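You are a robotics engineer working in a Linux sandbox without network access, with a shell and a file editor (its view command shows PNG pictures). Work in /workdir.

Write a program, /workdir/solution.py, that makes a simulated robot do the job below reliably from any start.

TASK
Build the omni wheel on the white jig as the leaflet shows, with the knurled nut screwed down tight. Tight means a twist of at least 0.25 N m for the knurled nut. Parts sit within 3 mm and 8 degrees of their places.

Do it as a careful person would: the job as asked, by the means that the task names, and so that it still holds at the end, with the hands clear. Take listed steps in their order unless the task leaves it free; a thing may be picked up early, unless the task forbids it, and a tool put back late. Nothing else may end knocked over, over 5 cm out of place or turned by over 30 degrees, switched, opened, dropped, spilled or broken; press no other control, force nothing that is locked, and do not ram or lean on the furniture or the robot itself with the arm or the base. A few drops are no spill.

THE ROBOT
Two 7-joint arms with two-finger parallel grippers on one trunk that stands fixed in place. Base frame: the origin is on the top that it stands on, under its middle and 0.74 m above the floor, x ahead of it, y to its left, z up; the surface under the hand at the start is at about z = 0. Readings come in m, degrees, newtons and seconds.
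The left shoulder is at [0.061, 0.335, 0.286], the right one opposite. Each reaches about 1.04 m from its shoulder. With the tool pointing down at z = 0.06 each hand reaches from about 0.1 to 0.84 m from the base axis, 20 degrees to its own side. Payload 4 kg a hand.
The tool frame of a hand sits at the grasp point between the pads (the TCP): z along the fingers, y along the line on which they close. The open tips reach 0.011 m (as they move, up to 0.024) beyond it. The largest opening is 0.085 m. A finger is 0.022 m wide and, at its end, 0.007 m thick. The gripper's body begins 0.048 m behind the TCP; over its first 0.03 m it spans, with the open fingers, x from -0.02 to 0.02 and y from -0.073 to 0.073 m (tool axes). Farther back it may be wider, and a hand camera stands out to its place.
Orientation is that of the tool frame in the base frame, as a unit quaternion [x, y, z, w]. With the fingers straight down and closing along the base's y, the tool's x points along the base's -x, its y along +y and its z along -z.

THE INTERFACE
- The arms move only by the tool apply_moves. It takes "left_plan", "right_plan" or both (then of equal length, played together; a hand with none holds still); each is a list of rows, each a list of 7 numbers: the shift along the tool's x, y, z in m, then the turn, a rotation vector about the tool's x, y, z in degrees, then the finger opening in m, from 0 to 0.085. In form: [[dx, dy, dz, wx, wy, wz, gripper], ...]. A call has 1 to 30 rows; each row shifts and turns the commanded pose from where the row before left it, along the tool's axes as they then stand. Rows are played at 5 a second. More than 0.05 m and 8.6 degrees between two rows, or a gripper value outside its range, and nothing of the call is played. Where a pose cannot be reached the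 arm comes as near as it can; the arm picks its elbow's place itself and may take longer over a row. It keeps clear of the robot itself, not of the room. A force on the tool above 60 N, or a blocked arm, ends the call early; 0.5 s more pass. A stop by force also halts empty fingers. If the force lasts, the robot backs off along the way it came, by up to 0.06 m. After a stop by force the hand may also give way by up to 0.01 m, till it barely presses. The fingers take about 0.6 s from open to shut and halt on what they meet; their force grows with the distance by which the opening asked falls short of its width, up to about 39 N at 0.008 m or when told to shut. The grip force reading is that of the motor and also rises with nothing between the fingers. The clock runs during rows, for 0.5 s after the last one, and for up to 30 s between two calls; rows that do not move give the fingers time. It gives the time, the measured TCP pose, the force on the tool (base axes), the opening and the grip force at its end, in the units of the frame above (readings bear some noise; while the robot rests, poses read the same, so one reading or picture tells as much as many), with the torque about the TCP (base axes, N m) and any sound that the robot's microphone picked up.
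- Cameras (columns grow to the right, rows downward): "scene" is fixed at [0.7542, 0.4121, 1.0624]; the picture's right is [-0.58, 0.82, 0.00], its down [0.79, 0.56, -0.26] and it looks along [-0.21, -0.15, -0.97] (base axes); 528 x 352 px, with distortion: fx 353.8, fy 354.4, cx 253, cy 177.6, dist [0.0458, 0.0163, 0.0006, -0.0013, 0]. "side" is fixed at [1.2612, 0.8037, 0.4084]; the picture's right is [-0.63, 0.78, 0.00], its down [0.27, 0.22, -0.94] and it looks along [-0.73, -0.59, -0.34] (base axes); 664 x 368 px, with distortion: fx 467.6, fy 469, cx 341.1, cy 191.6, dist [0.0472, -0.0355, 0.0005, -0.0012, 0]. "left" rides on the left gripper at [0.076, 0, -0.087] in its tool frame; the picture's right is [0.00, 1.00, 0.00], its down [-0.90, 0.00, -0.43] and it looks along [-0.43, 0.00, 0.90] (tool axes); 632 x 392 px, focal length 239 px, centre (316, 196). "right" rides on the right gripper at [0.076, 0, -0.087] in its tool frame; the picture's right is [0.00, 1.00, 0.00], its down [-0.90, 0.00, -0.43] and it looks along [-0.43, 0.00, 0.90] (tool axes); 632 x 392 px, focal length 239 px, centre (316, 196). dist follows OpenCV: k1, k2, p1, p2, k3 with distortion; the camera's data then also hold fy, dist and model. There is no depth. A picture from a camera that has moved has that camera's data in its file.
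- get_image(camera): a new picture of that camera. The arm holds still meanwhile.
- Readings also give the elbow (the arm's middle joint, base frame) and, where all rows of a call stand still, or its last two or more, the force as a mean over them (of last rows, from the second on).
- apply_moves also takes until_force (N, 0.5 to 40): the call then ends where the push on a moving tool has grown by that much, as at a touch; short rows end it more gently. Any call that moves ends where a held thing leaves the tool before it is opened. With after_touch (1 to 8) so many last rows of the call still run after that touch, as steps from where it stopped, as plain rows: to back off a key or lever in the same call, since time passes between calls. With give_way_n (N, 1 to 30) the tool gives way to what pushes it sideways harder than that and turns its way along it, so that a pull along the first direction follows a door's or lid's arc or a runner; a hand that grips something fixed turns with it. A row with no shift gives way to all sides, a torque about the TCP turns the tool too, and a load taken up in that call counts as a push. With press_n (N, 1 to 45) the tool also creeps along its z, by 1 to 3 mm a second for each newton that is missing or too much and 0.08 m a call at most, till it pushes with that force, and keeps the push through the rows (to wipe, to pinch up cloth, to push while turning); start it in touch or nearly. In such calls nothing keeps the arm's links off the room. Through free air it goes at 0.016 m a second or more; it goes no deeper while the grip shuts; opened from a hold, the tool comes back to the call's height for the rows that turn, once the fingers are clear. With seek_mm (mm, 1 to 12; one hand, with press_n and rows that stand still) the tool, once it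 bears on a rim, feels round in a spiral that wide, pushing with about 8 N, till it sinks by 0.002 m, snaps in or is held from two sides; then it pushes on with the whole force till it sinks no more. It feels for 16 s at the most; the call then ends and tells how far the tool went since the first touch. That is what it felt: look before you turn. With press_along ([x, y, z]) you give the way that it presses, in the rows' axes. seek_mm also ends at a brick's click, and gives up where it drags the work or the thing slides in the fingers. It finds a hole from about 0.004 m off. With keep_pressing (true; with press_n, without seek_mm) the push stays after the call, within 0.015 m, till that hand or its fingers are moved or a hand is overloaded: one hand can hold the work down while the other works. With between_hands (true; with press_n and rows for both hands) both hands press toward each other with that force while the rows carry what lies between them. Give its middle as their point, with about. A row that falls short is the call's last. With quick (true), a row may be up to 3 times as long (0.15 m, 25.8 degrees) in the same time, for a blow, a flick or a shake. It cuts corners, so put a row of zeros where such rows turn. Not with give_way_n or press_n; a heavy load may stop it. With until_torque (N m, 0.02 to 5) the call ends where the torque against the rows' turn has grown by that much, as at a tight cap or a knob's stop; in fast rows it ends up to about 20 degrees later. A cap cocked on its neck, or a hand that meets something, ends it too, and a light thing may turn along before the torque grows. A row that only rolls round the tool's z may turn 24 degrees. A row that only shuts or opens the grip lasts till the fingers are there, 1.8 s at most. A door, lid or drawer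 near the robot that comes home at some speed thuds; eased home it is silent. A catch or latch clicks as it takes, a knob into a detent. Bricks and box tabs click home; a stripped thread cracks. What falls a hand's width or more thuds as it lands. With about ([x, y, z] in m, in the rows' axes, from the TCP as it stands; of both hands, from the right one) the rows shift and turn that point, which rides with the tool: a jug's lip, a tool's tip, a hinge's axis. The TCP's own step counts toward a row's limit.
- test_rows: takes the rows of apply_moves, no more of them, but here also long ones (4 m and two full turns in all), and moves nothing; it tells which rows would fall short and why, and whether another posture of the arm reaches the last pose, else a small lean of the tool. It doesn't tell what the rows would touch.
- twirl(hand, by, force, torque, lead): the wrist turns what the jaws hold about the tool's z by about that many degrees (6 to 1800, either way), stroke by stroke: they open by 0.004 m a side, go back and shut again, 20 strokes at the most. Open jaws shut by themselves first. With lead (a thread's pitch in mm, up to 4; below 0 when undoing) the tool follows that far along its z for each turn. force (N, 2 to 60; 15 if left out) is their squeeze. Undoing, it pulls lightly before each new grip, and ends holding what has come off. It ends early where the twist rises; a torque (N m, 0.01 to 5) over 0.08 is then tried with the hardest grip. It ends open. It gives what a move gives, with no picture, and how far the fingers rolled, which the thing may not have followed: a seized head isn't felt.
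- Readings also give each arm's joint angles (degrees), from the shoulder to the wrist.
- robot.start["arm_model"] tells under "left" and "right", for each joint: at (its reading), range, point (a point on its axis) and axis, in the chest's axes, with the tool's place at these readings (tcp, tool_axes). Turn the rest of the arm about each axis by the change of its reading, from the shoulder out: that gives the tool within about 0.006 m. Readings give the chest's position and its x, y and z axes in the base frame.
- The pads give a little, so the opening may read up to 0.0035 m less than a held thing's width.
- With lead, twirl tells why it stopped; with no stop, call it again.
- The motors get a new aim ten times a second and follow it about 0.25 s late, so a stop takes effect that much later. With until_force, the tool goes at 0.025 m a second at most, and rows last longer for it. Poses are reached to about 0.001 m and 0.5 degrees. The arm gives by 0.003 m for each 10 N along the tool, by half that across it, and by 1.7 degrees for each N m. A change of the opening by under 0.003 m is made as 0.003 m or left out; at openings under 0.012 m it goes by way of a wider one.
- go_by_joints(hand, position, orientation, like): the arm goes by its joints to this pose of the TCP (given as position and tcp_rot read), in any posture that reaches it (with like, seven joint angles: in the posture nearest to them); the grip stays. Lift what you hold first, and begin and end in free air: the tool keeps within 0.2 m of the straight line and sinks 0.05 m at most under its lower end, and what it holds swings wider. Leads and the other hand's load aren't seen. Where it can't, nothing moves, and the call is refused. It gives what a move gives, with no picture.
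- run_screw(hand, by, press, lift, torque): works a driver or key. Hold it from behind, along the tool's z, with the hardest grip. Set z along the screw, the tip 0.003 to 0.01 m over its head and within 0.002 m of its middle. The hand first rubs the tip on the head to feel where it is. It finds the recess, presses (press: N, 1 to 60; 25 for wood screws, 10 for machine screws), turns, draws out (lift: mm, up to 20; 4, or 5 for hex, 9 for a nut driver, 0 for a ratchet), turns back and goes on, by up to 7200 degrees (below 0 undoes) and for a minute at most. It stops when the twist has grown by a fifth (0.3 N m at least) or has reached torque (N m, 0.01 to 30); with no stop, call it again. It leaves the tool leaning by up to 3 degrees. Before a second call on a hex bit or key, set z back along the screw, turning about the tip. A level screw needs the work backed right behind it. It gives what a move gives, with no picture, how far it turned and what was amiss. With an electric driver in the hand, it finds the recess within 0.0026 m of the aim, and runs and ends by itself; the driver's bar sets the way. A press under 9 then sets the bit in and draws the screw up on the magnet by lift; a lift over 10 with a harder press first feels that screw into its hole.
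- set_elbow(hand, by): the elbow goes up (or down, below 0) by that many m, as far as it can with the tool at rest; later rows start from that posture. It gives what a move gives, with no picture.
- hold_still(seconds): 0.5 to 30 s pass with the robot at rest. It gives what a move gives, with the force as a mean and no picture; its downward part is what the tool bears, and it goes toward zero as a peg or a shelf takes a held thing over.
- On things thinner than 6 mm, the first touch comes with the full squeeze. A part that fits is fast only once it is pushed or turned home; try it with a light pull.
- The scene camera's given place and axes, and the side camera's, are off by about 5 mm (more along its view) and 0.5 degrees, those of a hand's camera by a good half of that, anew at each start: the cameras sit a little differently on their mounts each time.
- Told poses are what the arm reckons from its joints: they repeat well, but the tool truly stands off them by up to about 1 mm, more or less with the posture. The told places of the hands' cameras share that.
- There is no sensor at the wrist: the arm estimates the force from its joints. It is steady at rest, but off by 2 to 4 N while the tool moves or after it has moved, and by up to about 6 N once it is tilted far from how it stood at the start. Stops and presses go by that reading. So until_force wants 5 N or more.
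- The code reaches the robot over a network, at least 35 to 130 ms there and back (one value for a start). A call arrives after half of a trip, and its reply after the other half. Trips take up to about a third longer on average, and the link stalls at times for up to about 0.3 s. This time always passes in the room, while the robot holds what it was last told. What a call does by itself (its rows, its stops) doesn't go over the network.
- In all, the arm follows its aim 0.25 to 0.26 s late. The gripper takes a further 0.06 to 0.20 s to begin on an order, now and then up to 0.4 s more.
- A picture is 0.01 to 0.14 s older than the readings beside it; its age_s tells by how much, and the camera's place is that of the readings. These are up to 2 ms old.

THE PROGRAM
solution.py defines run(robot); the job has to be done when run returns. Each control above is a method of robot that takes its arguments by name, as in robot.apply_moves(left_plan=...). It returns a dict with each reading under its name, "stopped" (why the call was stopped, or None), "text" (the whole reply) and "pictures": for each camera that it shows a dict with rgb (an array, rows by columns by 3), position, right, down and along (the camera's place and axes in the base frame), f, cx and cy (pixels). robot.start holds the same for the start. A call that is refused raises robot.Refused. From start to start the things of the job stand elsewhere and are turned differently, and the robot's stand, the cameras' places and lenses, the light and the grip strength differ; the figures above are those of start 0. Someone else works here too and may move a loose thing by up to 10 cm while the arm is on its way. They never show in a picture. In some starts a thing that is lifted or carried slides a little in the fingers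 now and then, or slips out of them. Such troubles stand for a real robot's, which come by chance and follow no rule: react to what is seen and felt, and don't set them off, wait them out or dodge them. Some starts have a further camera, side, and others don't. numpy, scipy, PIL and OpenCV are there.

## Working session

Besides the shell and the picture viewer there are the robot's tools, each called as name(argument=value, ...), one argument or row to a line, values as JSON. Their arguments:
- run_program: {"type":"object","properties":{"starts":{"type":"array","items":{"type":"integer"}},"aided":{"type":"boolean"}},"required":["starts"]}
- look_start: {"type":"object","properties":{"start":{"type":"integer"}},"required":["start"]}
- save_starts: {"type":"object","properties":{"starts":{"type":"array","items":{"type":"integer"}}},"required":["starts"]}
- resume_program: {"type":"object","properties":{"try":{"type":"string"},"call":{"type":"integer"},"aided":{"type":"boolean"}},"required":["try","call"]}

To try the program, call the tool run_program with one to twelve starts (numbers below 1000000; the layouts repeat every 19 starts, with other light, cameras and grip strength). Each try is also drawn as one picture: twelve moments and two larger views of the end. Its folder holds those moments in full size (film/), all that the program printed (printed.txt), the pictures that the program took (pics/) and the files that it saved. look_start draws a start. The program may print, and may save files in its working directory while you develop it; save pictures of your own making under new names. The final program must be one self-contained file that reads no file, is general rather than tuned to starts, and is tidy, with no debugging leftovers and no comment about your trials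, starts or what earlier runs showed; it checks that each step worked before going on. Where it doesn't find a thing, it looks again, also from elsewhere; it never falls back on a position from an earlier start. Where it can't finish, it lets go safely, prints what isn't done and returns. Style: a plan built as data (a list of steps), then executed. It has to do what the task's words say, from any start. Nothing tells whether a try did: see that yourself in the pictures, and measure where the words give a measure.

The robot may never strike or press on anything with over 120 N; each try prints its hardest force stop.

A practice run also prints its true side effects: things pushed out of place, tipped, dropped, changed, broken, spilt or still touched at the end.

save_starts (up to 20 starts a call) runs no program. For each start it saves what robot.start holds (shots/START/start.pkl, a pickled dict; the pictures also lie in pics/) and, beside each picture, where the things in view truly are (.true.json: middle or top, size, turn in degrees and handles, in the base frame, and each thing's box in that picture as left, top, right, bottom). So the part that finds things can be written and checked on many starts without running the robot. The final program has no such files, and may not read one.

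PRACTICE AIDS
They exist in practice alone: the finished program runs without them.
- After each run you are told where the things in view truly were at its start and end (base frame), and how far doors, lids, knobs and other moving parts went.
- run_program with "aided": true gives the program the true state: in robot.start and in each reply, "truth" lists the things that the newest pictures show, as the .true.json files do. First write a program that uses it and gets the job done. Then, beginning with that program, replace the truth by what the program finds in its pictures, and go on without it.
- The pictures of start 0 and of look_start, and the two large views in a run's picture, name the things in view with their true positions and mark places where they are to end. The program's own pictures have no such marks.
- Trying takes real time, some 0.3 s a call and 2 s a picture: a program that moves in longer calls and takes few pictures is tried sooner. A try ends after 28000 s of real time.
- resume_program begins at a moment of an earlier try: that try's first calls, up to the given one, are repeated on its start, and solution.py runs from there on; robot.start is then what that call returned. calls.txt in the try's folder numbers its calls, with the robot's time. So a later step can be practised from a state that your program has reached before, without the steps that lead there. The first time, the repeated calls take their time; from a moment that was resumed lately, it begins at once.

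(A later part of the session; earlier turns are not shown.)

```bash
cd /workdir; cp -r dev/[a-e]*_*.py /tmp/ 2>/dev/null; mkdir -p dev_bak_1030; cp dev/[a-e]*_*.py dev_bak_1030/; wc -l solution.py; sed -n 1,420p solution.py
```

```text
1467 solution.py
"""Builds the omni wheel on its jig: hub, five rollers, middle plate, five rollers, cover, washer, nut.

Every part is found in pictures, fitted with a model of its edges, gripped, measured again in the
hand over its place, lowered by feel and checked. Lengths are in m and angles in degrees, except in
the tables of shapes, which are in mm. A pose is a 4 x 4 matrix in the base frame.
"""
import contextlib
import functools
import itertools
from collections import namedtuple

import cv2
import numpy as np
from scipy.optimize import least_squares
from scipy.spatial import ConvexHull
from scipy.spatial.transform import Rotation

MM = 0.001
UP = np.array([0.0, 0.0, 1.0])
WIDE = 0.085


class Trouble(Exception):
    """Something didn't go as planned; the step may be tried again."""


# ---------------------------------------------------------------- geometry

def turn(vector):
    return Rotation.from_rotvec(vector, degrees=True).as_matrix()


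def turn_of(matrix):
    return Rotation.from_matrix(matrix).as_rotvec(degrees=True)


def heading(angle):
    return np.array([np.cos(np.radians(angle)), np.sin(np.radians(angle)), 0.0])


def bearing(vector):
    return float(np.degrees(np.arctan2(vector[1], vector[0])))


def wrap(angle, period=360.0):
    return (angle + period / 2) % period - period / 2


def length(vectors):
    return np.linalg.norm(vectors, axis=-1)


def unit(vectors):
    return vectors / np.maximum(length(vectors), 1e-12)[..., None]


def ramp(value, zero, one):
    return np.clip((value - zero) / (one - zero), 0.0, 1.0)


def pose(position=(0, 0, 0), axes=np.eye(3)):
    matrix = np.eye(4)
    matrix[:3, :3], matrix[:3, 3] = axes, position
    return matrix


def level(x=0.0, y=0.0, z=0.0, yaw=0.0):
    return pose((x, y, z), turn(UP * yaw))


def shifted(matrix, shift):
    return pose(shift) @ matrix


def carry(matrix, points):
    return points @ matrix[:3, :3].T + matrix[:3, 3]


def inverse(matrix):
    return np.linalg.inv(matrix)


def yaw_of(matrix):
    return bearing(matrix[:3, 0])


def angle_between(a, b):
    return float(np.degrees(np.arccos(np.clip(a @ b, -1, 1))))


def alike(a, b, distance, angle):
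    """Whether two poses differ by less than this distance and this angle."""
    step = inverse(a) @ b
    return length(step[:3, 3]) < distance and length(turn_of(step[:3, :3])) < angle


def box(x, y, z, step):
    """Points that fill the box with these three ranges."""
    ticks = [np.linspace(a, b, int(np.ceil(abs(b - a) / step)) + 1) for a, b in (x, y, z)]
    return np.stack(np.meshgrid(*ticks, indexing="ij"), -1).reshape(-1, 3)


# ---------------------------------------------------------------- shapes of the parts (mm)

def circle(radius, middle=(0, 0), corners=48):
    angles = np.arange(corners) * 2 * np.pi / corners
    return np.c_[np.cos(angles), np.sin(angles)] * radius + middle


def pentagon(apothem):
    return circle(apothem / np.cos(np.pi / 5), corners=5)


def star(half_pocket, first_pocket):
    """A plate's outline, from the line between the middle of a pocket and the middle of an arm."""
    half = np.c_[half_pocket, np.zeros(len(half_pocket))]
    sector = np.r_[half[::-1] * [1, -1, 1], half]
    return np.concatenate([sector @ turn(UP * (first_pocket + 72 * k)).T for k in range(5)])[:, :2]


def prism(outline, bottom, top, hole=None):
    return [(bottom, outline), (top, outline)], hole


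def lathe(profile, hole=None):
    corners = int(np.clip(4 * max(radius for _, radius in profile), 10, 60))
    return [(z, circle(radius, corners=corners)) for z, radius in profile], hole


class Shape:
    """A part's model, made of solids that are stacks of outlines: its edges and what lies inside it."""
    CELL, REACH, SPACING = 0.25, 70.0, 1.6

    def __init__(self, solids, axes=np.eye(3)):
        self.axes = axes
        size = int(2 * self.REACH / self.CELL)
        self.low, self.high = np.full((size, size), 1e3), np.full((size, size), -1e3)
        edges = []
        for levels, hole in solids:
            self._fill(levels, hole)
            edges += self._edges(levels)
            if hole is not None:
                edges += self._edges([(levels[0][0], hole[::-1]), (levels[-1][0], hole[::-1])])
        self.points, self.tangents, self.face_a, self.face_b = np.array(edges).transpose(1, 0, 2) @ axes.T
        self.points *= MM
        self.sharp = (self.face_a * self.face_b).sum(1) < 0.8
        self.extent = np.array([self.points.min(0), self.points.max(0)])
        self.middle, self.radius = UP * self.extent[:, 2].mean(), length(self.points[:, :2]).max()
        grid = box(*(self.extent + [[1.5 * MM], [-1.5 * MM]]).T, step=np.ptp(self.extent, axis=0).max() / 20)
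        inward = -MM * unit(self.face_a + self.face_b)
        self.body, self.skin = grid[self.holds(grid)], (self.points + inward)[self.holds(self.points + 8 * inward)][::3]

    def _fill(self, levels, hole):
        def area(outline):
            corners = np.round(((outline + self.REACH) / self.CELL - 0.5) * 16).astype(np.int32)
            return cv2.fillPoly(np.zeros(self.low.shape, np.uint8), [corners], 1, shift=4) > 0

        for (z0, outline0), (z1, outline1) in zip(levels, levels[1:]):
            inside = area((outline0 + outline1) / 2)
            if hole is not None:
                inside &= ~area(hole)
            self.low[inside] = np.minimum(self.low[inside], z0)
            self.high[inside] = np.maximum(self.high[inside], z1)

    def _edges(self, levels):
        """Points along the edges of a stack, each with its direction and the two faces' normals."""
        rings = np.array([np.c_[outline, np.full(len(outline), z)] for z, outline in levels])
        onward = np.roll(rings, -1, 1)
        sides = unit(np.cross(onward[:-1] - rings[:-1], rings[1:] - rings[:-1]))
        cap = np.broadcast_to(UP, (1,) + sides.shape[1:])
        lines = [(rings, onward, np.r_[-cap, sides], np.r_[sides, cap]),
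                 (rings[:-1], rings[1:], np.roll(sides, 1, 1), sides)]
        samples = []
        for group in lines:
            for start, end, face_a, face_b in zip(*(part.reshape(-1, 3) for part in group)):
                count = max(1, round(length(end - start) / self.SPACING))
                samples += [(start + (end - start) * (k + 0.5) / count, unit(end - start), face_a, face_b)
                            for k in range(count)]
        return samples

    def holds(self, points):
        """Which of these points (m, in the part's frame) lie inside the part."""
        local = points @ self.axes / MM
        cell = np.clip((local[..., :2] + self.REACH) / self.CELL, 0, len(self.low) - 1).astype(int)
        cell = cell[..., 1], cell[..., 0]
        return (self.low[cell] < local[..., 2]) & (local[..., 2] < self.high[cell])


POCKET = [(22.9, 8.85), (37.0, 17.9), (56.9, 17.9), (56.0, 24.45), (53.9, 28.7)]
SEATED_POCKET = POCKET[:2] + [(47.5, 17.9), (47.5, 24.45), (53.6, 24.45), (53.6, 17.9)] + POCKET[2:]
BARREL = [(z, 12.05 - 2.35 * (z / 16.4) ** 2) for z in np.linspace(-16.4, 16.4, 13)]
SCREWS = [prism(circle(3.3, 36 * heading(72 * k)[:2], 12), 5.2, 6.2) for k in range(5)]

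SHAPES = {
    "jig": Shape([lathe([(0, 45.9), (5.2, 45.9)]), lathe([(5.2, 22.1), (20, 22.1)]), prism(pentagon(7.4), 20, 29.5)]
                 + SCREWS),
    "hub": Shape([prism(star(SEATED_POCKET, 0), 0, 11), prism(pentagon(12.7), 11, 42.4),
                  lathe([(42.4, 5.9), (61.6, 5.9), (62.6, 5.1)])]),
    "middle": Shape([prism(star(POCKET, 0), 0, 9.5, pentagon(13.5)),
                     prism(star(SEATED_POCKET, 36), 9.5, 25, pentagon(13.5))]),
    "cover": Shape([prism(star(POCKET, 36), 0, 8, pentagon(13.5))]),
    "washer": Shape([lathe([(0, 20.9), (8, 20.9)], circle(6.6, corners=24))]),
    "nut": Shape([lathe([(0, 15.2), (4, 15.2), (4, 18.6), (14.2, 17.9)], circle(6.6, corners=24))]),
    "roller": Shape([lathe(BARREL), lathe([(-23.2, 2.5), (23.2, 2.5)])], axes=turn([90, 0, 0])),
}
UPTURNED = pose(UP * 14.2 * MM, turn([180, 0, 0]))  # the nut with its collar on top


# ---------------------------------------------------------------- the gripper's shape

FINGER_WIDTH = 22.0


def tip_reach(opening):
    """How far the finger tips reach beyond the TCP; they move on an arc."""
    return 0.011 + 0.05715 * (np.sqrt(1 - (opening / 2 / 0.05715 - 0.096) ** 2) - 0.7627)


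def gripper_blocks(opening):
    """The gripper as convex blocks in the tool frame, each given by its corners."""
    face, tip = opening / 2 / MM, tip_reach(opening) / MM
    sections = [  # half width in x, then corners in (y, z)
        (FINGER_WIDTH / 2, [(face, tip), (face + 6.5, tip), (face, tip - 38), (face + 6.5, tip - 38)]),
        (7.5, [(face + 6, tip - 6.5), (face + 13, tip - 6.5), (face, tip - 45), (face + 13, tip - 45)]),
        (19.5, [(face, tip - 39), (face + 14, tip - 39), (6, -85), (20, -85)]),
        (13.5, [(face + 10, tip - 40), (face + 31, tip - 44), (face + 31, tip - 55), (66, -74), (40, -80)]),
    ]
    blocks = [[(x, side * y, z) for x in (-half, half) for y, z in corners]
              for half, corners in sections for side in (-1, 1)]
    blocks.append([(x, y, z) for x, z in ((-20, -48), (20, -48), (-37, -78), (37, -78)) for y in (-35, 35)])
    return [np.array(block) * MM for block in blocks]


# ---------------------------------------------------------------- pictures

GOOD_FIT, SURE_FIT = 0.3, 0.52


def camera_of(picture):
    axes = np.array([picture["right"], picture["down"], picture["along"]]).T
    return pose(picture["position"], Rotation.from_matrix(axes).as_matrix())


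class View:
    """One picture with its camera. A hand's camera is placed by the tool's pose, and the gripper is masked."""

    def __init__(self, picture, arm=None):
        self.rgb = np.asarray(picture["rgb"], np.float32)
        self.light = (self.rgb / 255) ** 2.2
        self.focal = np.array([picture["f"], picture.get("fy", picture["f"])])
        self.centre = np.array([picture["cx"], picture["cy"]]) - 0.5
        self.bend = np.asarray(picture.get("dist", np.zeros(5)), float)
        self.told = arm.tool @ arm.camera if arm else camera_of(picture)
        self.correct(arm.mount if arm else np.zeros(6))
        self.clear = np.zeros(self.rgb.shape[:2], np.uint8)
        self.clear[2:-2, 2:-2] = 1
        if arm:
            self.tool = arm.tool
            for block in gripper_blocks(arm.width):
                self.cover(carry(arm.tool, block), margin=2 if arm.mount.any() else 10)

    def colours(self):
        return colours_of(self)

    def correct(self, mount):
        """Applies how the camera truly sits: a shift and a turn, in its own axes."""
        self.camera = self.told @ pose(mount[:3], turn(mount[3:]))
        self.eye = self.camera[:3, 3]

    def project(self, points):
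        local = (points - self.eye) @ self.camera[:3, :3]
        flat = np.clip(local[..., :2] / np.maximum(local[..., 2:], 1e-4), -50, 50)
        if self.bend.any():
            k1, k2, p1, p2, k3 = self.bend
            x, y = flat[..., 0], flat[..., 1]
            r2 = np.minimum(x * x + y * y, 1.5)
            flat = flat * (1 + r2 * (k1 + r2 * (k2 + r2 * k3)))[..., None] + np.stack(
                [2 * p1 * x * y + p2 * (r2 + 2 * x * x), p1 * (r2 + 2 * y * y) + 2 * p2 * x * y], -1)
        return flat * self.focal + self.centre

    def cover(self, corners, margin):
        """Marks what a convex thing with these corners hides."""
        hull = cv2.convexHull(np.round(self.project(corners)).astype(np.int32))
        cv2.fillConvexPoly(self.clear, hull, 0)
        cv2.polylines(self.clear, [hull], True, 0, 2 * margin)

    @staticmethod
    def sample(image, pixels, smooth=cv2.INTER_LINEAR):
        """The image's values at these pixels (any shape by 2); zero outside it."""
        flat = pixels.reshape(-1, 2).astype(np.float32)
        rows = np.resize(flat, (len(flat) // 512 + 1, 512, 2))
        values = cv2.remap(image, rows, None, smooth).reshape(-1, *image.shape[2:])
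        return values[:len(flat)].reshape(pixels.shape[:-1] + image.shape[2:])

    def shows(self, points, things=()):
        """Which points are in the picture and hidden neither by the gripper nor by these (shape, pose)."""
        seen = self.sample(self.clear, self.project(points), cv2.INTER_NEAREST) > 0
        steps = np.r_[np.arange(0.7, 20, 0.9), np.arange(20, 80, 2.0)][:, None] * MM
        for shape, where in things:
            local = carry(inverse(where), points[seen])
            rays = unit(carry(inverse(where), self.eye) - local)
            seen[seen] = ~shape.holds(local[:, None] + rays[:, None] * steps).any(1)
        return seen


class Edges:
    """The edges of a shape that a view should show, and the picture's edges that lie near each of them."""
    STEP = 0.5

    def __init__(self, view, shape, where, axes, spread, others):
        rotation = where[:3, :3]
        to_eye = carry(inverse(where), view.eye) - shape.points
        front_a, front_b = (shape.face_a * to_eye).sum(1) > 0, (shape.face_b * to_eye).sum(1) > 0
        use = np.flatnonzero((front_a != front_b) | (shape.sharp & front_a))
        lifted = shape.points[use] + 0.45 * MM * unit(shape.face_a[use] + shape.face_b[use])
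        use = use[view.shows(carry(where, lifted), [(shape, where), *others])]
        points = carry(where, shape.points[use])
        pixels = view.project(points)
        along = unit(view.project(points + shape.tangents[use] @ rotation.T * 0.1 * MM) - pixels)
        across = along[:, ::-1] * [1, -1]
        arms = points - carry(where, shape.middle)
        moves = [np.broadcast_to(axis, arms.shape) for axis in axes.T]
        moves += [np.cross(axis, arms) * np.radians(1) for axis in axes.T]
        self.gain = np.stack([((view.project(points + 0.01 * move * size) - pixels) * across).sum(1) * 100
                              for move, size in zip(moves, spread)], 1)
        self.view, self.local, self.pixels, self.along, self.across = view, shape.points[use], pixels, along, across

    def search(self, reach):
        """Finds the strongest steps in colour within so many pixels across each edge."""
        offsets = np.arange(-reach - 1.5, reach + 1.6, self.STEP)
        lines = self.pixels[:, None] + self.across[:, None] * offsets[:, None]
        colour = sum(View.sample(self.view.light, lines + self.along[:, None] * side, cv2.INTER_CUBIC)
                     for side in (-1, 0, 1)) / 3
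        slope = length(colour[:, 2:] - colour[:, :-2])
        contrast = slope / (colour[:, 1:-1].mean(2) + 0.04)
        before, here, after = slope[:, :-2], slope[:, 1:-1], slope[:, 2:]
        peak = (here > before) & (here >= after) & (View.sample(self.view.clear, lines[:, 2:-2]) > 0)
        strength = peak * contrast[:, 1:-1] ** 2 / (contrast[:, 1:-1] ** 2 + 0.35 ** 2)
        place = offsets[2:-2] + self.STEP * (before - after) / np.minimum(2 * (before + after - 2 * here), -1e-6)
        best = np.argsort(-strength, axis=1)[:, :7]
        self.found, self.strength = np.take_along_axis(place, best, 1), np.take_along_axis(strength, best, 1)


class Fit:
    """The pose near a guess at which a shape's edges lie on the edges in the views.

    spread tells how uncertain the guess is: three shifts (mm) and three turns along the given axes.
    """

    def __init__(self, views, shape, guess, spread, axes=np.eye(3), others=()):
        self.views, self.shape, self.guess, self.axes, self.others = views, shape, guess, axes, others
        self.spread = np.array(spread, float) * [MM, MM, MM, 1, 1, 1]
        self.state, self.quality, self.pose, self.count = np.zeros(6), 0.0, guess, 0
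        for wide, blurs in ((True, (1.5, 1.0)), (False, (1.2, 0.9, 0.7)), (False, (0.7, 0.6, 0.6))):
            if not self._look(wide):
                self.quality = 0.0
                return
            step = self._scan() if wide else np.zeros(6)
            for blur in blurs:
                step = self._refine(step, blur)
            self.state = self.state + step
            self.pose = self._pose_at(self.state)
            self.quality = float(self._match(step, 0.8).max(1).mean())

    def _pose_at(self, state):
        change = state * self.spread
        pivot = carry(self.guess, self.shape.middle)
        return pose(pivot + self.axes @ change[:3], turn(self.axes @ change[3:])) @ shifted(self.guess, -pivot)

    def _look(self, wide):
        self.edges = [Edges(view, self.shape, self.pose, self.axes, self.spread, self.others) for view in self.views]
        self.edges = [edges for edges in self.edges if len(edges.pixels)]
        self.count = sum(len(edges.pixels) for edges in self.edges)
        if self.count < 30:
            return False
        self.gain = np.concatenate([edges.gain for edges in self.edges])
        self.reach = int(np.clip(3 * np.percentile(length(self.gain), 90), 4, 30)) if wide else 4
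        for edges in self.edges:
            edges.search(self.reach)
        self.found = np.concatenate([edges.found for edges in self.edges])
        self.strength = np.concatenate([edges.strength for edges in self.edges])
        return True

    def _match(self, step, blur):
        return self.strength * np.exp(-0.5 * ((self.found - (self.gain @ step)[:, None]) / blur) ** 2)

    def _scan(self):
        """Tries many poses, then more round the best ones."""
        random = np.random.default_rng(0)
        rows = random.permutation(self.count)[:400]
        offsets = np.arange(-self.reach, self.reach + 0.1, Edges.STEP)
        trials = random.normal(size=(2500, 6)) * 1.3
        for blur, keep, jitter in ((max(1.5, self.reach / 9), 40, 0.3), (1.4, 15, 0.12), (1.0, 1, 0.0)):
            miss = (self.found[rows, None] - offsets[:, None]) / blur
            table = (self.strength[rows, None] * np.exp(-0.5 * miss ** 2)).max(2)
            column = np.round((trials @ self.gain[rows].T + self.reach) / Edges.STEP).astype(int)
            score = table[np.arange(len(rows)), np.clip(column, 0, len(offsets) - 1)].mean(1)
            best = trials[np.argsort(0.003 * (trials ** 2).sum(1) - score)[:keep]]
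            trials = np.r_[best, np.repeat(best, 1200 // keep, 0) + random.normal(size=(1200, 6)) * jitter]
        return best[0]

    def _refine(self, step, blur):
        for _ in range(3):
            match = self._match(step, blur)
            self.weight = match.max(1)
            self.target = np.take_along_axis(self.found, match.argmax(1)[:, None], 1)[:, 0]
            pull = self.gain.T * self.weight
            step = np.linalg.solve(pull @ self.gain + np.eye(6), pull @ self.target - self.state)
        return step


def likeliest(fits, lead, worth=lambda fit: fit.quality):
    """The first fit, which is the one from the expected pose, unless another one is better by this lead."""
    return max(fits, key=lambda fit: worth(fit) + lead * (fit is fits[0]))


# ---------------------------------------------------------------- finding things by colour and outline

Look = namedtuple("Look", "colour height turns")
```

```bash
cd /workdir; sed -n 420,720p solution.py
```

```text
Look = namedtuple("Look", "colour height turns")
LOOKS = {  # the height (mm) at which the outline lies, and the turns that look different
    "jig": Look("white", 5, [0]),
    "hub": Look("white", 9, range(0, 72, 8)),
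    "middle": Look("red", 19, range(0, 72, 8)),
    "cover": Look("blue", 6, range(0, 72, 8)),
    "washer": Look("yellow", 6, [0]),
    "nut": Look("yellow", 10, [0]),
    "roller": Look("black", 17, range(0, 180, 15)),
}
DISCS = ("washer", "nut")
Sighting = namedtuple("Sighting", "score kind pose view")


def colours_of(view):
    """How much each pixel has of each colour that matters, judged against the green of the table."""
    logs = np.log(cv2.GaussianBlur(view.rgb, (0, 0), 0.6) + 12)
    hue, light = logs[..., ::2] - logs[..., 1:2], logs.mean(2)
    green, usual = np.array([-0.22, -0.19]), 5.0
    for _ in range(3):
        table = (length(hue - green) < 0.12) & (view.clear > 0) & (light > 4.2)
        if table.any():
            green, usual = np.median(hue[table], 0), np.median(light[table])
    hue, light = hue - green, light - usual
    redder, bluer = hue[..., 0], hue[..., 1]
    colours = {
        "table": ramp(length(hue), 0.18, 0.11) * ramp(light, -1.3, -0.9) * ramp(light, 0.5, 0.35),
        "wood": ramp(length(hue - [0.35, -0.1]), 0.2, 0.12) * ramp(light, -0.8, -0.4),
        "white": ramp(length(hue - [0.2, 0.16]), 0.2, 0.13) * ramp(light, -0.15, 0.15),
        "black": ramp(length(hue - [0.23, 0.13]), 0.28, 0.18) * ramp(light, -0.1, -0.35),
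        "red": ramp(redder, 0.35, 0.55) * ramp(bluer, -0.3, -0.15),
        "blue": ramp(bluer - redder, 0.1, 0.25) * ramp(bluer, 0.1, 0.2),
        "yellow": ramp(bluer, -0.15, -0.3) * ramp(redder, 0.0, 0.1),
    }
    glint, glare = 0.6 * colours["white"], ramp(view.rgb[..., :2].min(2), 225, 245)
    colours["red"], colours["blue"] = np.maximum(colours["red"], glint), np.maximum(colours["blue"], glint)
    colours["yellow"] = np.max([colours["yellow"], glint + 0.6 * colours["wood"], glare], 0)
    colours["ground"] = np.maximum(colours["table"], colours["wood"])
    return {name: (image * view.clear).astype(np.float32) for name, image in colours.items()}


def colour_share(kind, fit):
    """How much of a fitted part shows the part's colour. White in the shade can't be told."""
    (view,), colour = fit.views, LOOKS[kind].colour
    points = carry(fit.pose, fit.shape.skin)
    shares = View.sample(view.colours[colour], view.project(points[view.shows(points, fit.others)]))
    return 1.0 if colour == "white" else float(shares.sum() / max(len(shares), 1))


class Chart:
    """A grid over the part of the room that the arms reach, onto which pictures are laid."""

    def __init__(self, cell):
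        self.cell = cell
        x, y = np.meshgrid(np.arange(-0.2, 1.2, cell), np.arange(-0.5, 0.5, cell))
        self.points = np.stack([x, y, 0 * x], -1)

    def lay(self, view, names, height):
        pixels = view.project(self.points + UP * height).astype(np.float32)
        return [cv2.remap(view.colours[name], pixels, None, cv2.INTER_LINEAR) for name in names]

    def room_in(self, mask):
        """How far each cell of a mask lies from its border."""
        return cv2.distanceTransform(mask.astype(np.uint8), cv2.DIST_L2, 3) * self.cell

    def stencil(self, radius, yaw):
        """The points of a square patch of the grid, as a thing that is turned by yaw has them."""
        ticks = np.arange(-int(radius / self.cell), int(radius / self.cell) + 1) * self.cell
        x, y = np.meshgrid(ticks, ticks)
        return np.stack([x, y, 0 * x], -1) @ turn(UP * yaw)

    def matches(self, own, ground, stencils, least):
        """(score, pose) where own colour fills a stencil's inside and the ground shows round it."""
        def share(image, mask):
            return cv2.filter2D(image, -1, mask.astype(np.float32) / mask.sum(), borderType=cv2.BORDER_CONSTANT)

        best, yaws = np.zeros_like(own), np.zeros_like(own)
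        for yaw, inside, outside in stencils:
            score = share(own, inside) * share(ground, outside)
            yaws[score > best] = yaw
            best = np.maximum(best, score)
        peaks = (best > least) & (best == cv2.dilate(best, np.ones((9, 9))))
        found = sorted(zip(best[peaks], self.points[peaks], yaws[peaks]), key=lambda match: -match[0])
        return [(float(score), level(*point, yaw)) for score, point, yaw in found]


FINE, COARSE = Chart(0.002), Chart(0.005)


@functools.lru_cache(maxsize=None)
def stencils_of(kind):
    shape, stencils = SHAPES[kind], []
    for yaw in LOOKS[kind].turns:
        points = FINE.stencil(shape.radius + 0.014, yaw)
        inside = np.any([shape.holds(points + UP * z) for z in np.linspace(*shape.extent[:, 2], 15)[1:-1]], 0)
        if kind == "roller":
            inside &= np.abs(points[..., 1]) < 0.016
        apart = FINE.room_in(~inside)
        outside = (apart > 0.0025) & (apart < 0.011)
        if kind in ("middle", "washer", "nut"):
            outside &= length(points) > shape.radius
        stencils.append((yaw, inside, outside))
    return stencils


def sightings(views, kinds, least=0.3):
    """Where these views seem to show parts of these kinds, the likeliest first."""
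    found = []
    for view in views:
        for kind in kinds:
            look = LOOKS[kind]
            own, ground = FINE.lay(view, (look.colour, "ground" if kind == "roller" else "table"), look.height * MM)
            found += [Sighting(score, kind, where, view)
                      for score, where in FINE.matches(own, ground * (1 - own), stencils_of(kind), least)]
    return sorted(found, key=lambda sighting: -sighting.score)


def seen_as(views, colour, height=0.0):
    """For each view, how much each cell of the coarse chart has of a colour."""
    return np.array([COARSE.lay(view, [colour], height)[0] for view in views])


def find_leaflet(views, facing):
    """Points on the leaflet and its stand. It faces a given place, and is known by its edge on the table."""
    width, depth, height, lean = 0.42, 0.193, 0.265, 0.135
    table = seen_as(views, "table").max(0)
    paper = seen_as(views, "white").max(0) * (1 - table)
    stencils = []
    for yaw in range(0, 360, 2):
        x, y, _ = np.moveaxis(COARSE.stencil(width / 2 + 0.04, yaw), -1, 0)
        beyond = np.maximum(np.abs(x) - width / 2, -y)
        stencils.append((yaw, (beyond < 0) & (y < 0.05), (beyond > 0) & (beyond < 0.02) & (y < 0.04)))
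    face = box((-width / 2, width / 2), (0, 0), (0, height), 0.01)
    face[:, 1] = face[:, 2] * lean / height
    for _, where in COARSE.matches(paper, table, stencils, 0.3):
        if carry(inverse(where), facing)[1] < -0.05:
            return carry(where, np.r_[face, box((-width / 2, width / 2), (lean, depth), (0, 0.2), 0.02)])
    return None


def find_tray(views):
    """Points that fill the wooden tray."""
    wood = (seen_as(views, "wood", 0.012).max(0) > 0.5) & (seen_as(views, "table", 0.012).max(0) < 0.5)
    outlines, _ = cv2.findContours(wood.astype(np.uint8), cv2.RETR_EXTERNAL, cv2.CHAIN_APPROX_SIMPLE)
    inside = np.zeros(wood.shape, np.uint8)
    for outline in sorted(outlines, key=cv2.contourArea)[-1:]:
        if cv2.contourArea(outline) * COARSE.cell ** 2 > 0.005:
            cv2.fillConvexPoly(inside, cv2.convexHull(outline), 1)
    return np.concatenate([COARSE.points[inside > 0] + UP * z for z in (0.008, 0.02)])


# ---------------------------------------------------------------- the arm

def tool_axes(yaw, lean=(0, 0)):
    """yaw tells where the tool's x (the camera's side) points, lean which way and how far the fingers lean."""
    return turn([lean[1], -lean[0], 0]) @ turn(UP * yaw) @ np.diag([1.0, -1.0, -1.0])


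def backed(tool, distance):
    return shifted(tool, -tool[:3, 2] * distance)


def tilt_of(tool):
    return angle_between(tool[:3, 2], -UP)


def raised(tool, height):
    return shifted(tool, UP * max(0.0, height - tool[2, 3]))


class Arm:
    """One arm: its readings, its reach, and moves to poses of the tool."""
    UPPER_ARM, FOREARM, HAND_LENGTH, NEAREST, FARTHEST = 0.4206, 0.315, 0.3095, 0.252, 0.718
    MOST_BEND, MOST_ROLL = 106.0, 115.0

    def __init__(self, robot, hand):
        self.robot, self.hand, self.side = robot, hand, 1 if hand == "left" else -1
        self.shoulder = np.array([0.061, 0.335 * self.side, 0.286])
        self.read(robot.start)
        self.camera, self.mount = inverse(self.tool) @ camera_of(robot.start["pictures"][hand]), np.zeros(6)
        self.aim, self.opening, self.holding = self.tool, WIDE, None

    def read(self, reply):
        self.tool = pose(reply[self.hand + "_position"], Rotation.from_quat(reply[self.hand + "_tcp_rot"]).as_matrix())
        self.width = reply[self.hand + "_grip_width"]
        self.roll = reply[self.hand + "_joint angles"][6]
        self.reply = reply

    def look(self):
        return View(self.robot.get_image(camera=self.hand)["pictures"][self.hand], self)

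    def to_wrist(self, tool):
        return backed(tool, self.HAND_LENGTH)[:3, 3] - self.shoulder

    def bend(self, tool):
        """The angle between the forearm and the tool, with the elbow on top."""
        to_wrist = self.to_wrist(tool)
        span = length(to_wrist)
        dip = np.degrees(np.arccos((span ** 2 + self.FOREARM ** 2 - self.UPPER_ARM ** 2) / (2 * span * self.FOREARM)))
        return angle_between(turn(unit(np.cross(UP, to_wrist)) * dip) @ to_wrist / span, tool[:3, 2])

    def reaches(self, tool, spare=0.0):
        to_wrist = self.to_wrist(tool)
        return (self.NEAREST + max(spare, -0.006) <= length(to_wrist) <= self.FARTHEST - spare
                and length(to_wrist[:2]) > 0.15 and self.bend(tool) <= self.MOST_BEND)

    def stance(self, tool, roll=0.0):
        """Position, yaw and lean. The yaw is counted so that the last joint stays in its range, near this roll."""
        lean = unit(tool[:2, 2]) * tilt_of(tool)
        yaw = bearing(turn([-lean[1], lean[0], 0]) @ tool[:3, 0])
        expected = bearing(self.to_wrist(tool)) - self.side * roll
        return np.r_[tool[:3, 3], expected + wrap(yaw - expected), lean]

    def can_stand(self, tool, spare=0.0):
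        roll = self.stance(tool)[3] - bearing(self.to_wrist(tool))
        return self.reaches(tool, spare) and abs(roll) <= self.MOST_ROLL

    def swing(self, tool):
        """How far the hand has to turn to get to this pose."""
        return abs(self.stance(tool)[3] - self.stance(self.aim, self.roll)[3])

    def way(self, goals, pace):
        """The poses, one for each row, that lead through these goals with a halt at each."""
        poses, here = [], self.stance(self.aim, self.roll)
        for goal in goals:
            there = self.stance(goal)
            if abs(wrap(there[3] - here[3])) < 8:
                there[3] = here[3] + wrap(there[3] - here[3])
            rows = max(1, int(np.ceil(max(length(there[:3] - here[:3]) / pace, length(there[3:] - here[3:]) / 7.5))))
            poses += [pose(s[:3], tool_axes(s[3], s[4:])) for s in np.linspace(here, there, rows + 1)[1:]] + [goal]
            here = there
        return poses

    def ways_to(self, goal):
        """Lists of goals that lead to this one: the low and straight ones first, then higher ones and detours."""
        start, end = self.stance(self.aim, self.roll), self.stance(goal)
        across, half = np.cross(UP, unit((end - start)[:3] * [1, 1, 0])), (start + end) / 2
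        choices = itertools.product(np.arange(0.03, 0.36, 0.015), (0, 0.08, -0.08, 0.16, -0.16))
        for height, detour in sorted(choices, key=lambda choice: choice[0] + abs(choice[1])):
            first, last = (raised(tool, height) for tool in (self.aim, goal))
            bend = pose((first[:3, 3] + last[:3, 3]) / 2 + across * detour, tool_axes(half[3], half[4:]))
            needed = height > start[2], detour != 0, height > end[2], True
            yield list(itertools.compress((first, bend, last, goal), needed))

    def play(self, rows, aim=None, **options):
        """Plays rows that lead to this aim. Without one, or after a stop, the arm aims at where it has got to."""
        plan = [[*map(float, row), self.opening] for row in rows]
        self.read(self.robot.apply_moves(**{self.hand + "_plan": plan}, **options))
        stopped = self.reply["stopped"]
        self.aim = self.tool if stopped or aim is None else aim
        if self.holding and (self.width < self.holding - 5 * MM or "left the tool" in (stopped or "")):
            self.holding = None
            raise Trouble("the part slipped out of the fingers")
        return stopped

    def move(self, *goals, pace=0.04, touching=False, **options):
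        """Moves through these poses. Unless it may be touching something, the tool has to get there."""
        poses = [self.aim] + self.way(goals, pace)
        steps = [inverse(a) @ b for a, b in zip(poses, poses[1:])]
        rows = [[*step[:3, 3], *turn_of(step[:3, :3])] for step in steps]
        for first in range(0, len(rows), 30):
            stopped = self.play(rows[first:first + 30], poses[min(first + 30, len(rows))], **options)
            if stopped:
                raise Trouble(f"a move was stopped: {stopped}")
        if not touching:
            if not alike(self.aim, self.tool, 5 * MM, 3):
                self.aim = self.tool
                raise Trouble("the hand didn't get where it was sent")
            self.settle(0.7)

    def settle(self, share):
        """Rows only tell steps, so the pose aimed at drifts: in free air the reading corrects it."""
        miss = inverse(self.aim) @ self.tool
        self.aim = self.aim @ pose(miss[:3, 3] * share, turn(turn_of(miss[:3, :3]) * share))

    def unwind(self):
        """Puts the elbow back on top: it drifts aside as the arm goes to and fro, till a joint runs out."""
        if abs(self.reply[self.hand + "_joint angles"][2]) > 20:
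            with contextlib.suppress(self.robot.Refused):
                self.read(self.robot.go_by_joints(hand=self.hand, position=self.reply[self.hand + "_position"],
                                                  orientation=self.reply[self.hand + "_tcp_rot"],
                                                  like=[0, 20, 0, 90, 0, 70, self.roll]))
                self.aim = self.tool

    def grip(self, opening):
        self.opening, self.holding = float(np.clip(opening, 0, WIDE)), None
        self.play([np.zeros(6)] * 2, self.aim)

    def twirl(self, turns, pitch, twist):
        """Turns a nut, and ends open. Tells whether it stopped the wrist with the twist asked for."""
        self.read(self.robot.twirl(hand=self.hand, by=360 * turns, force=15, torque=twist, lead=pitch / MM))
        self.aim, self.opening, self.holding = self.tool, min(self.width, WIDE), None
        return "torque asked" in (self.reply["stopped"] or "")


# ---------------------------------------------------------------- the things on the table, and ways between them

class Thing:
    """A part or the jig. Once built in, it has a seat on another thing."""

    def __init__(self, kind, where):
```

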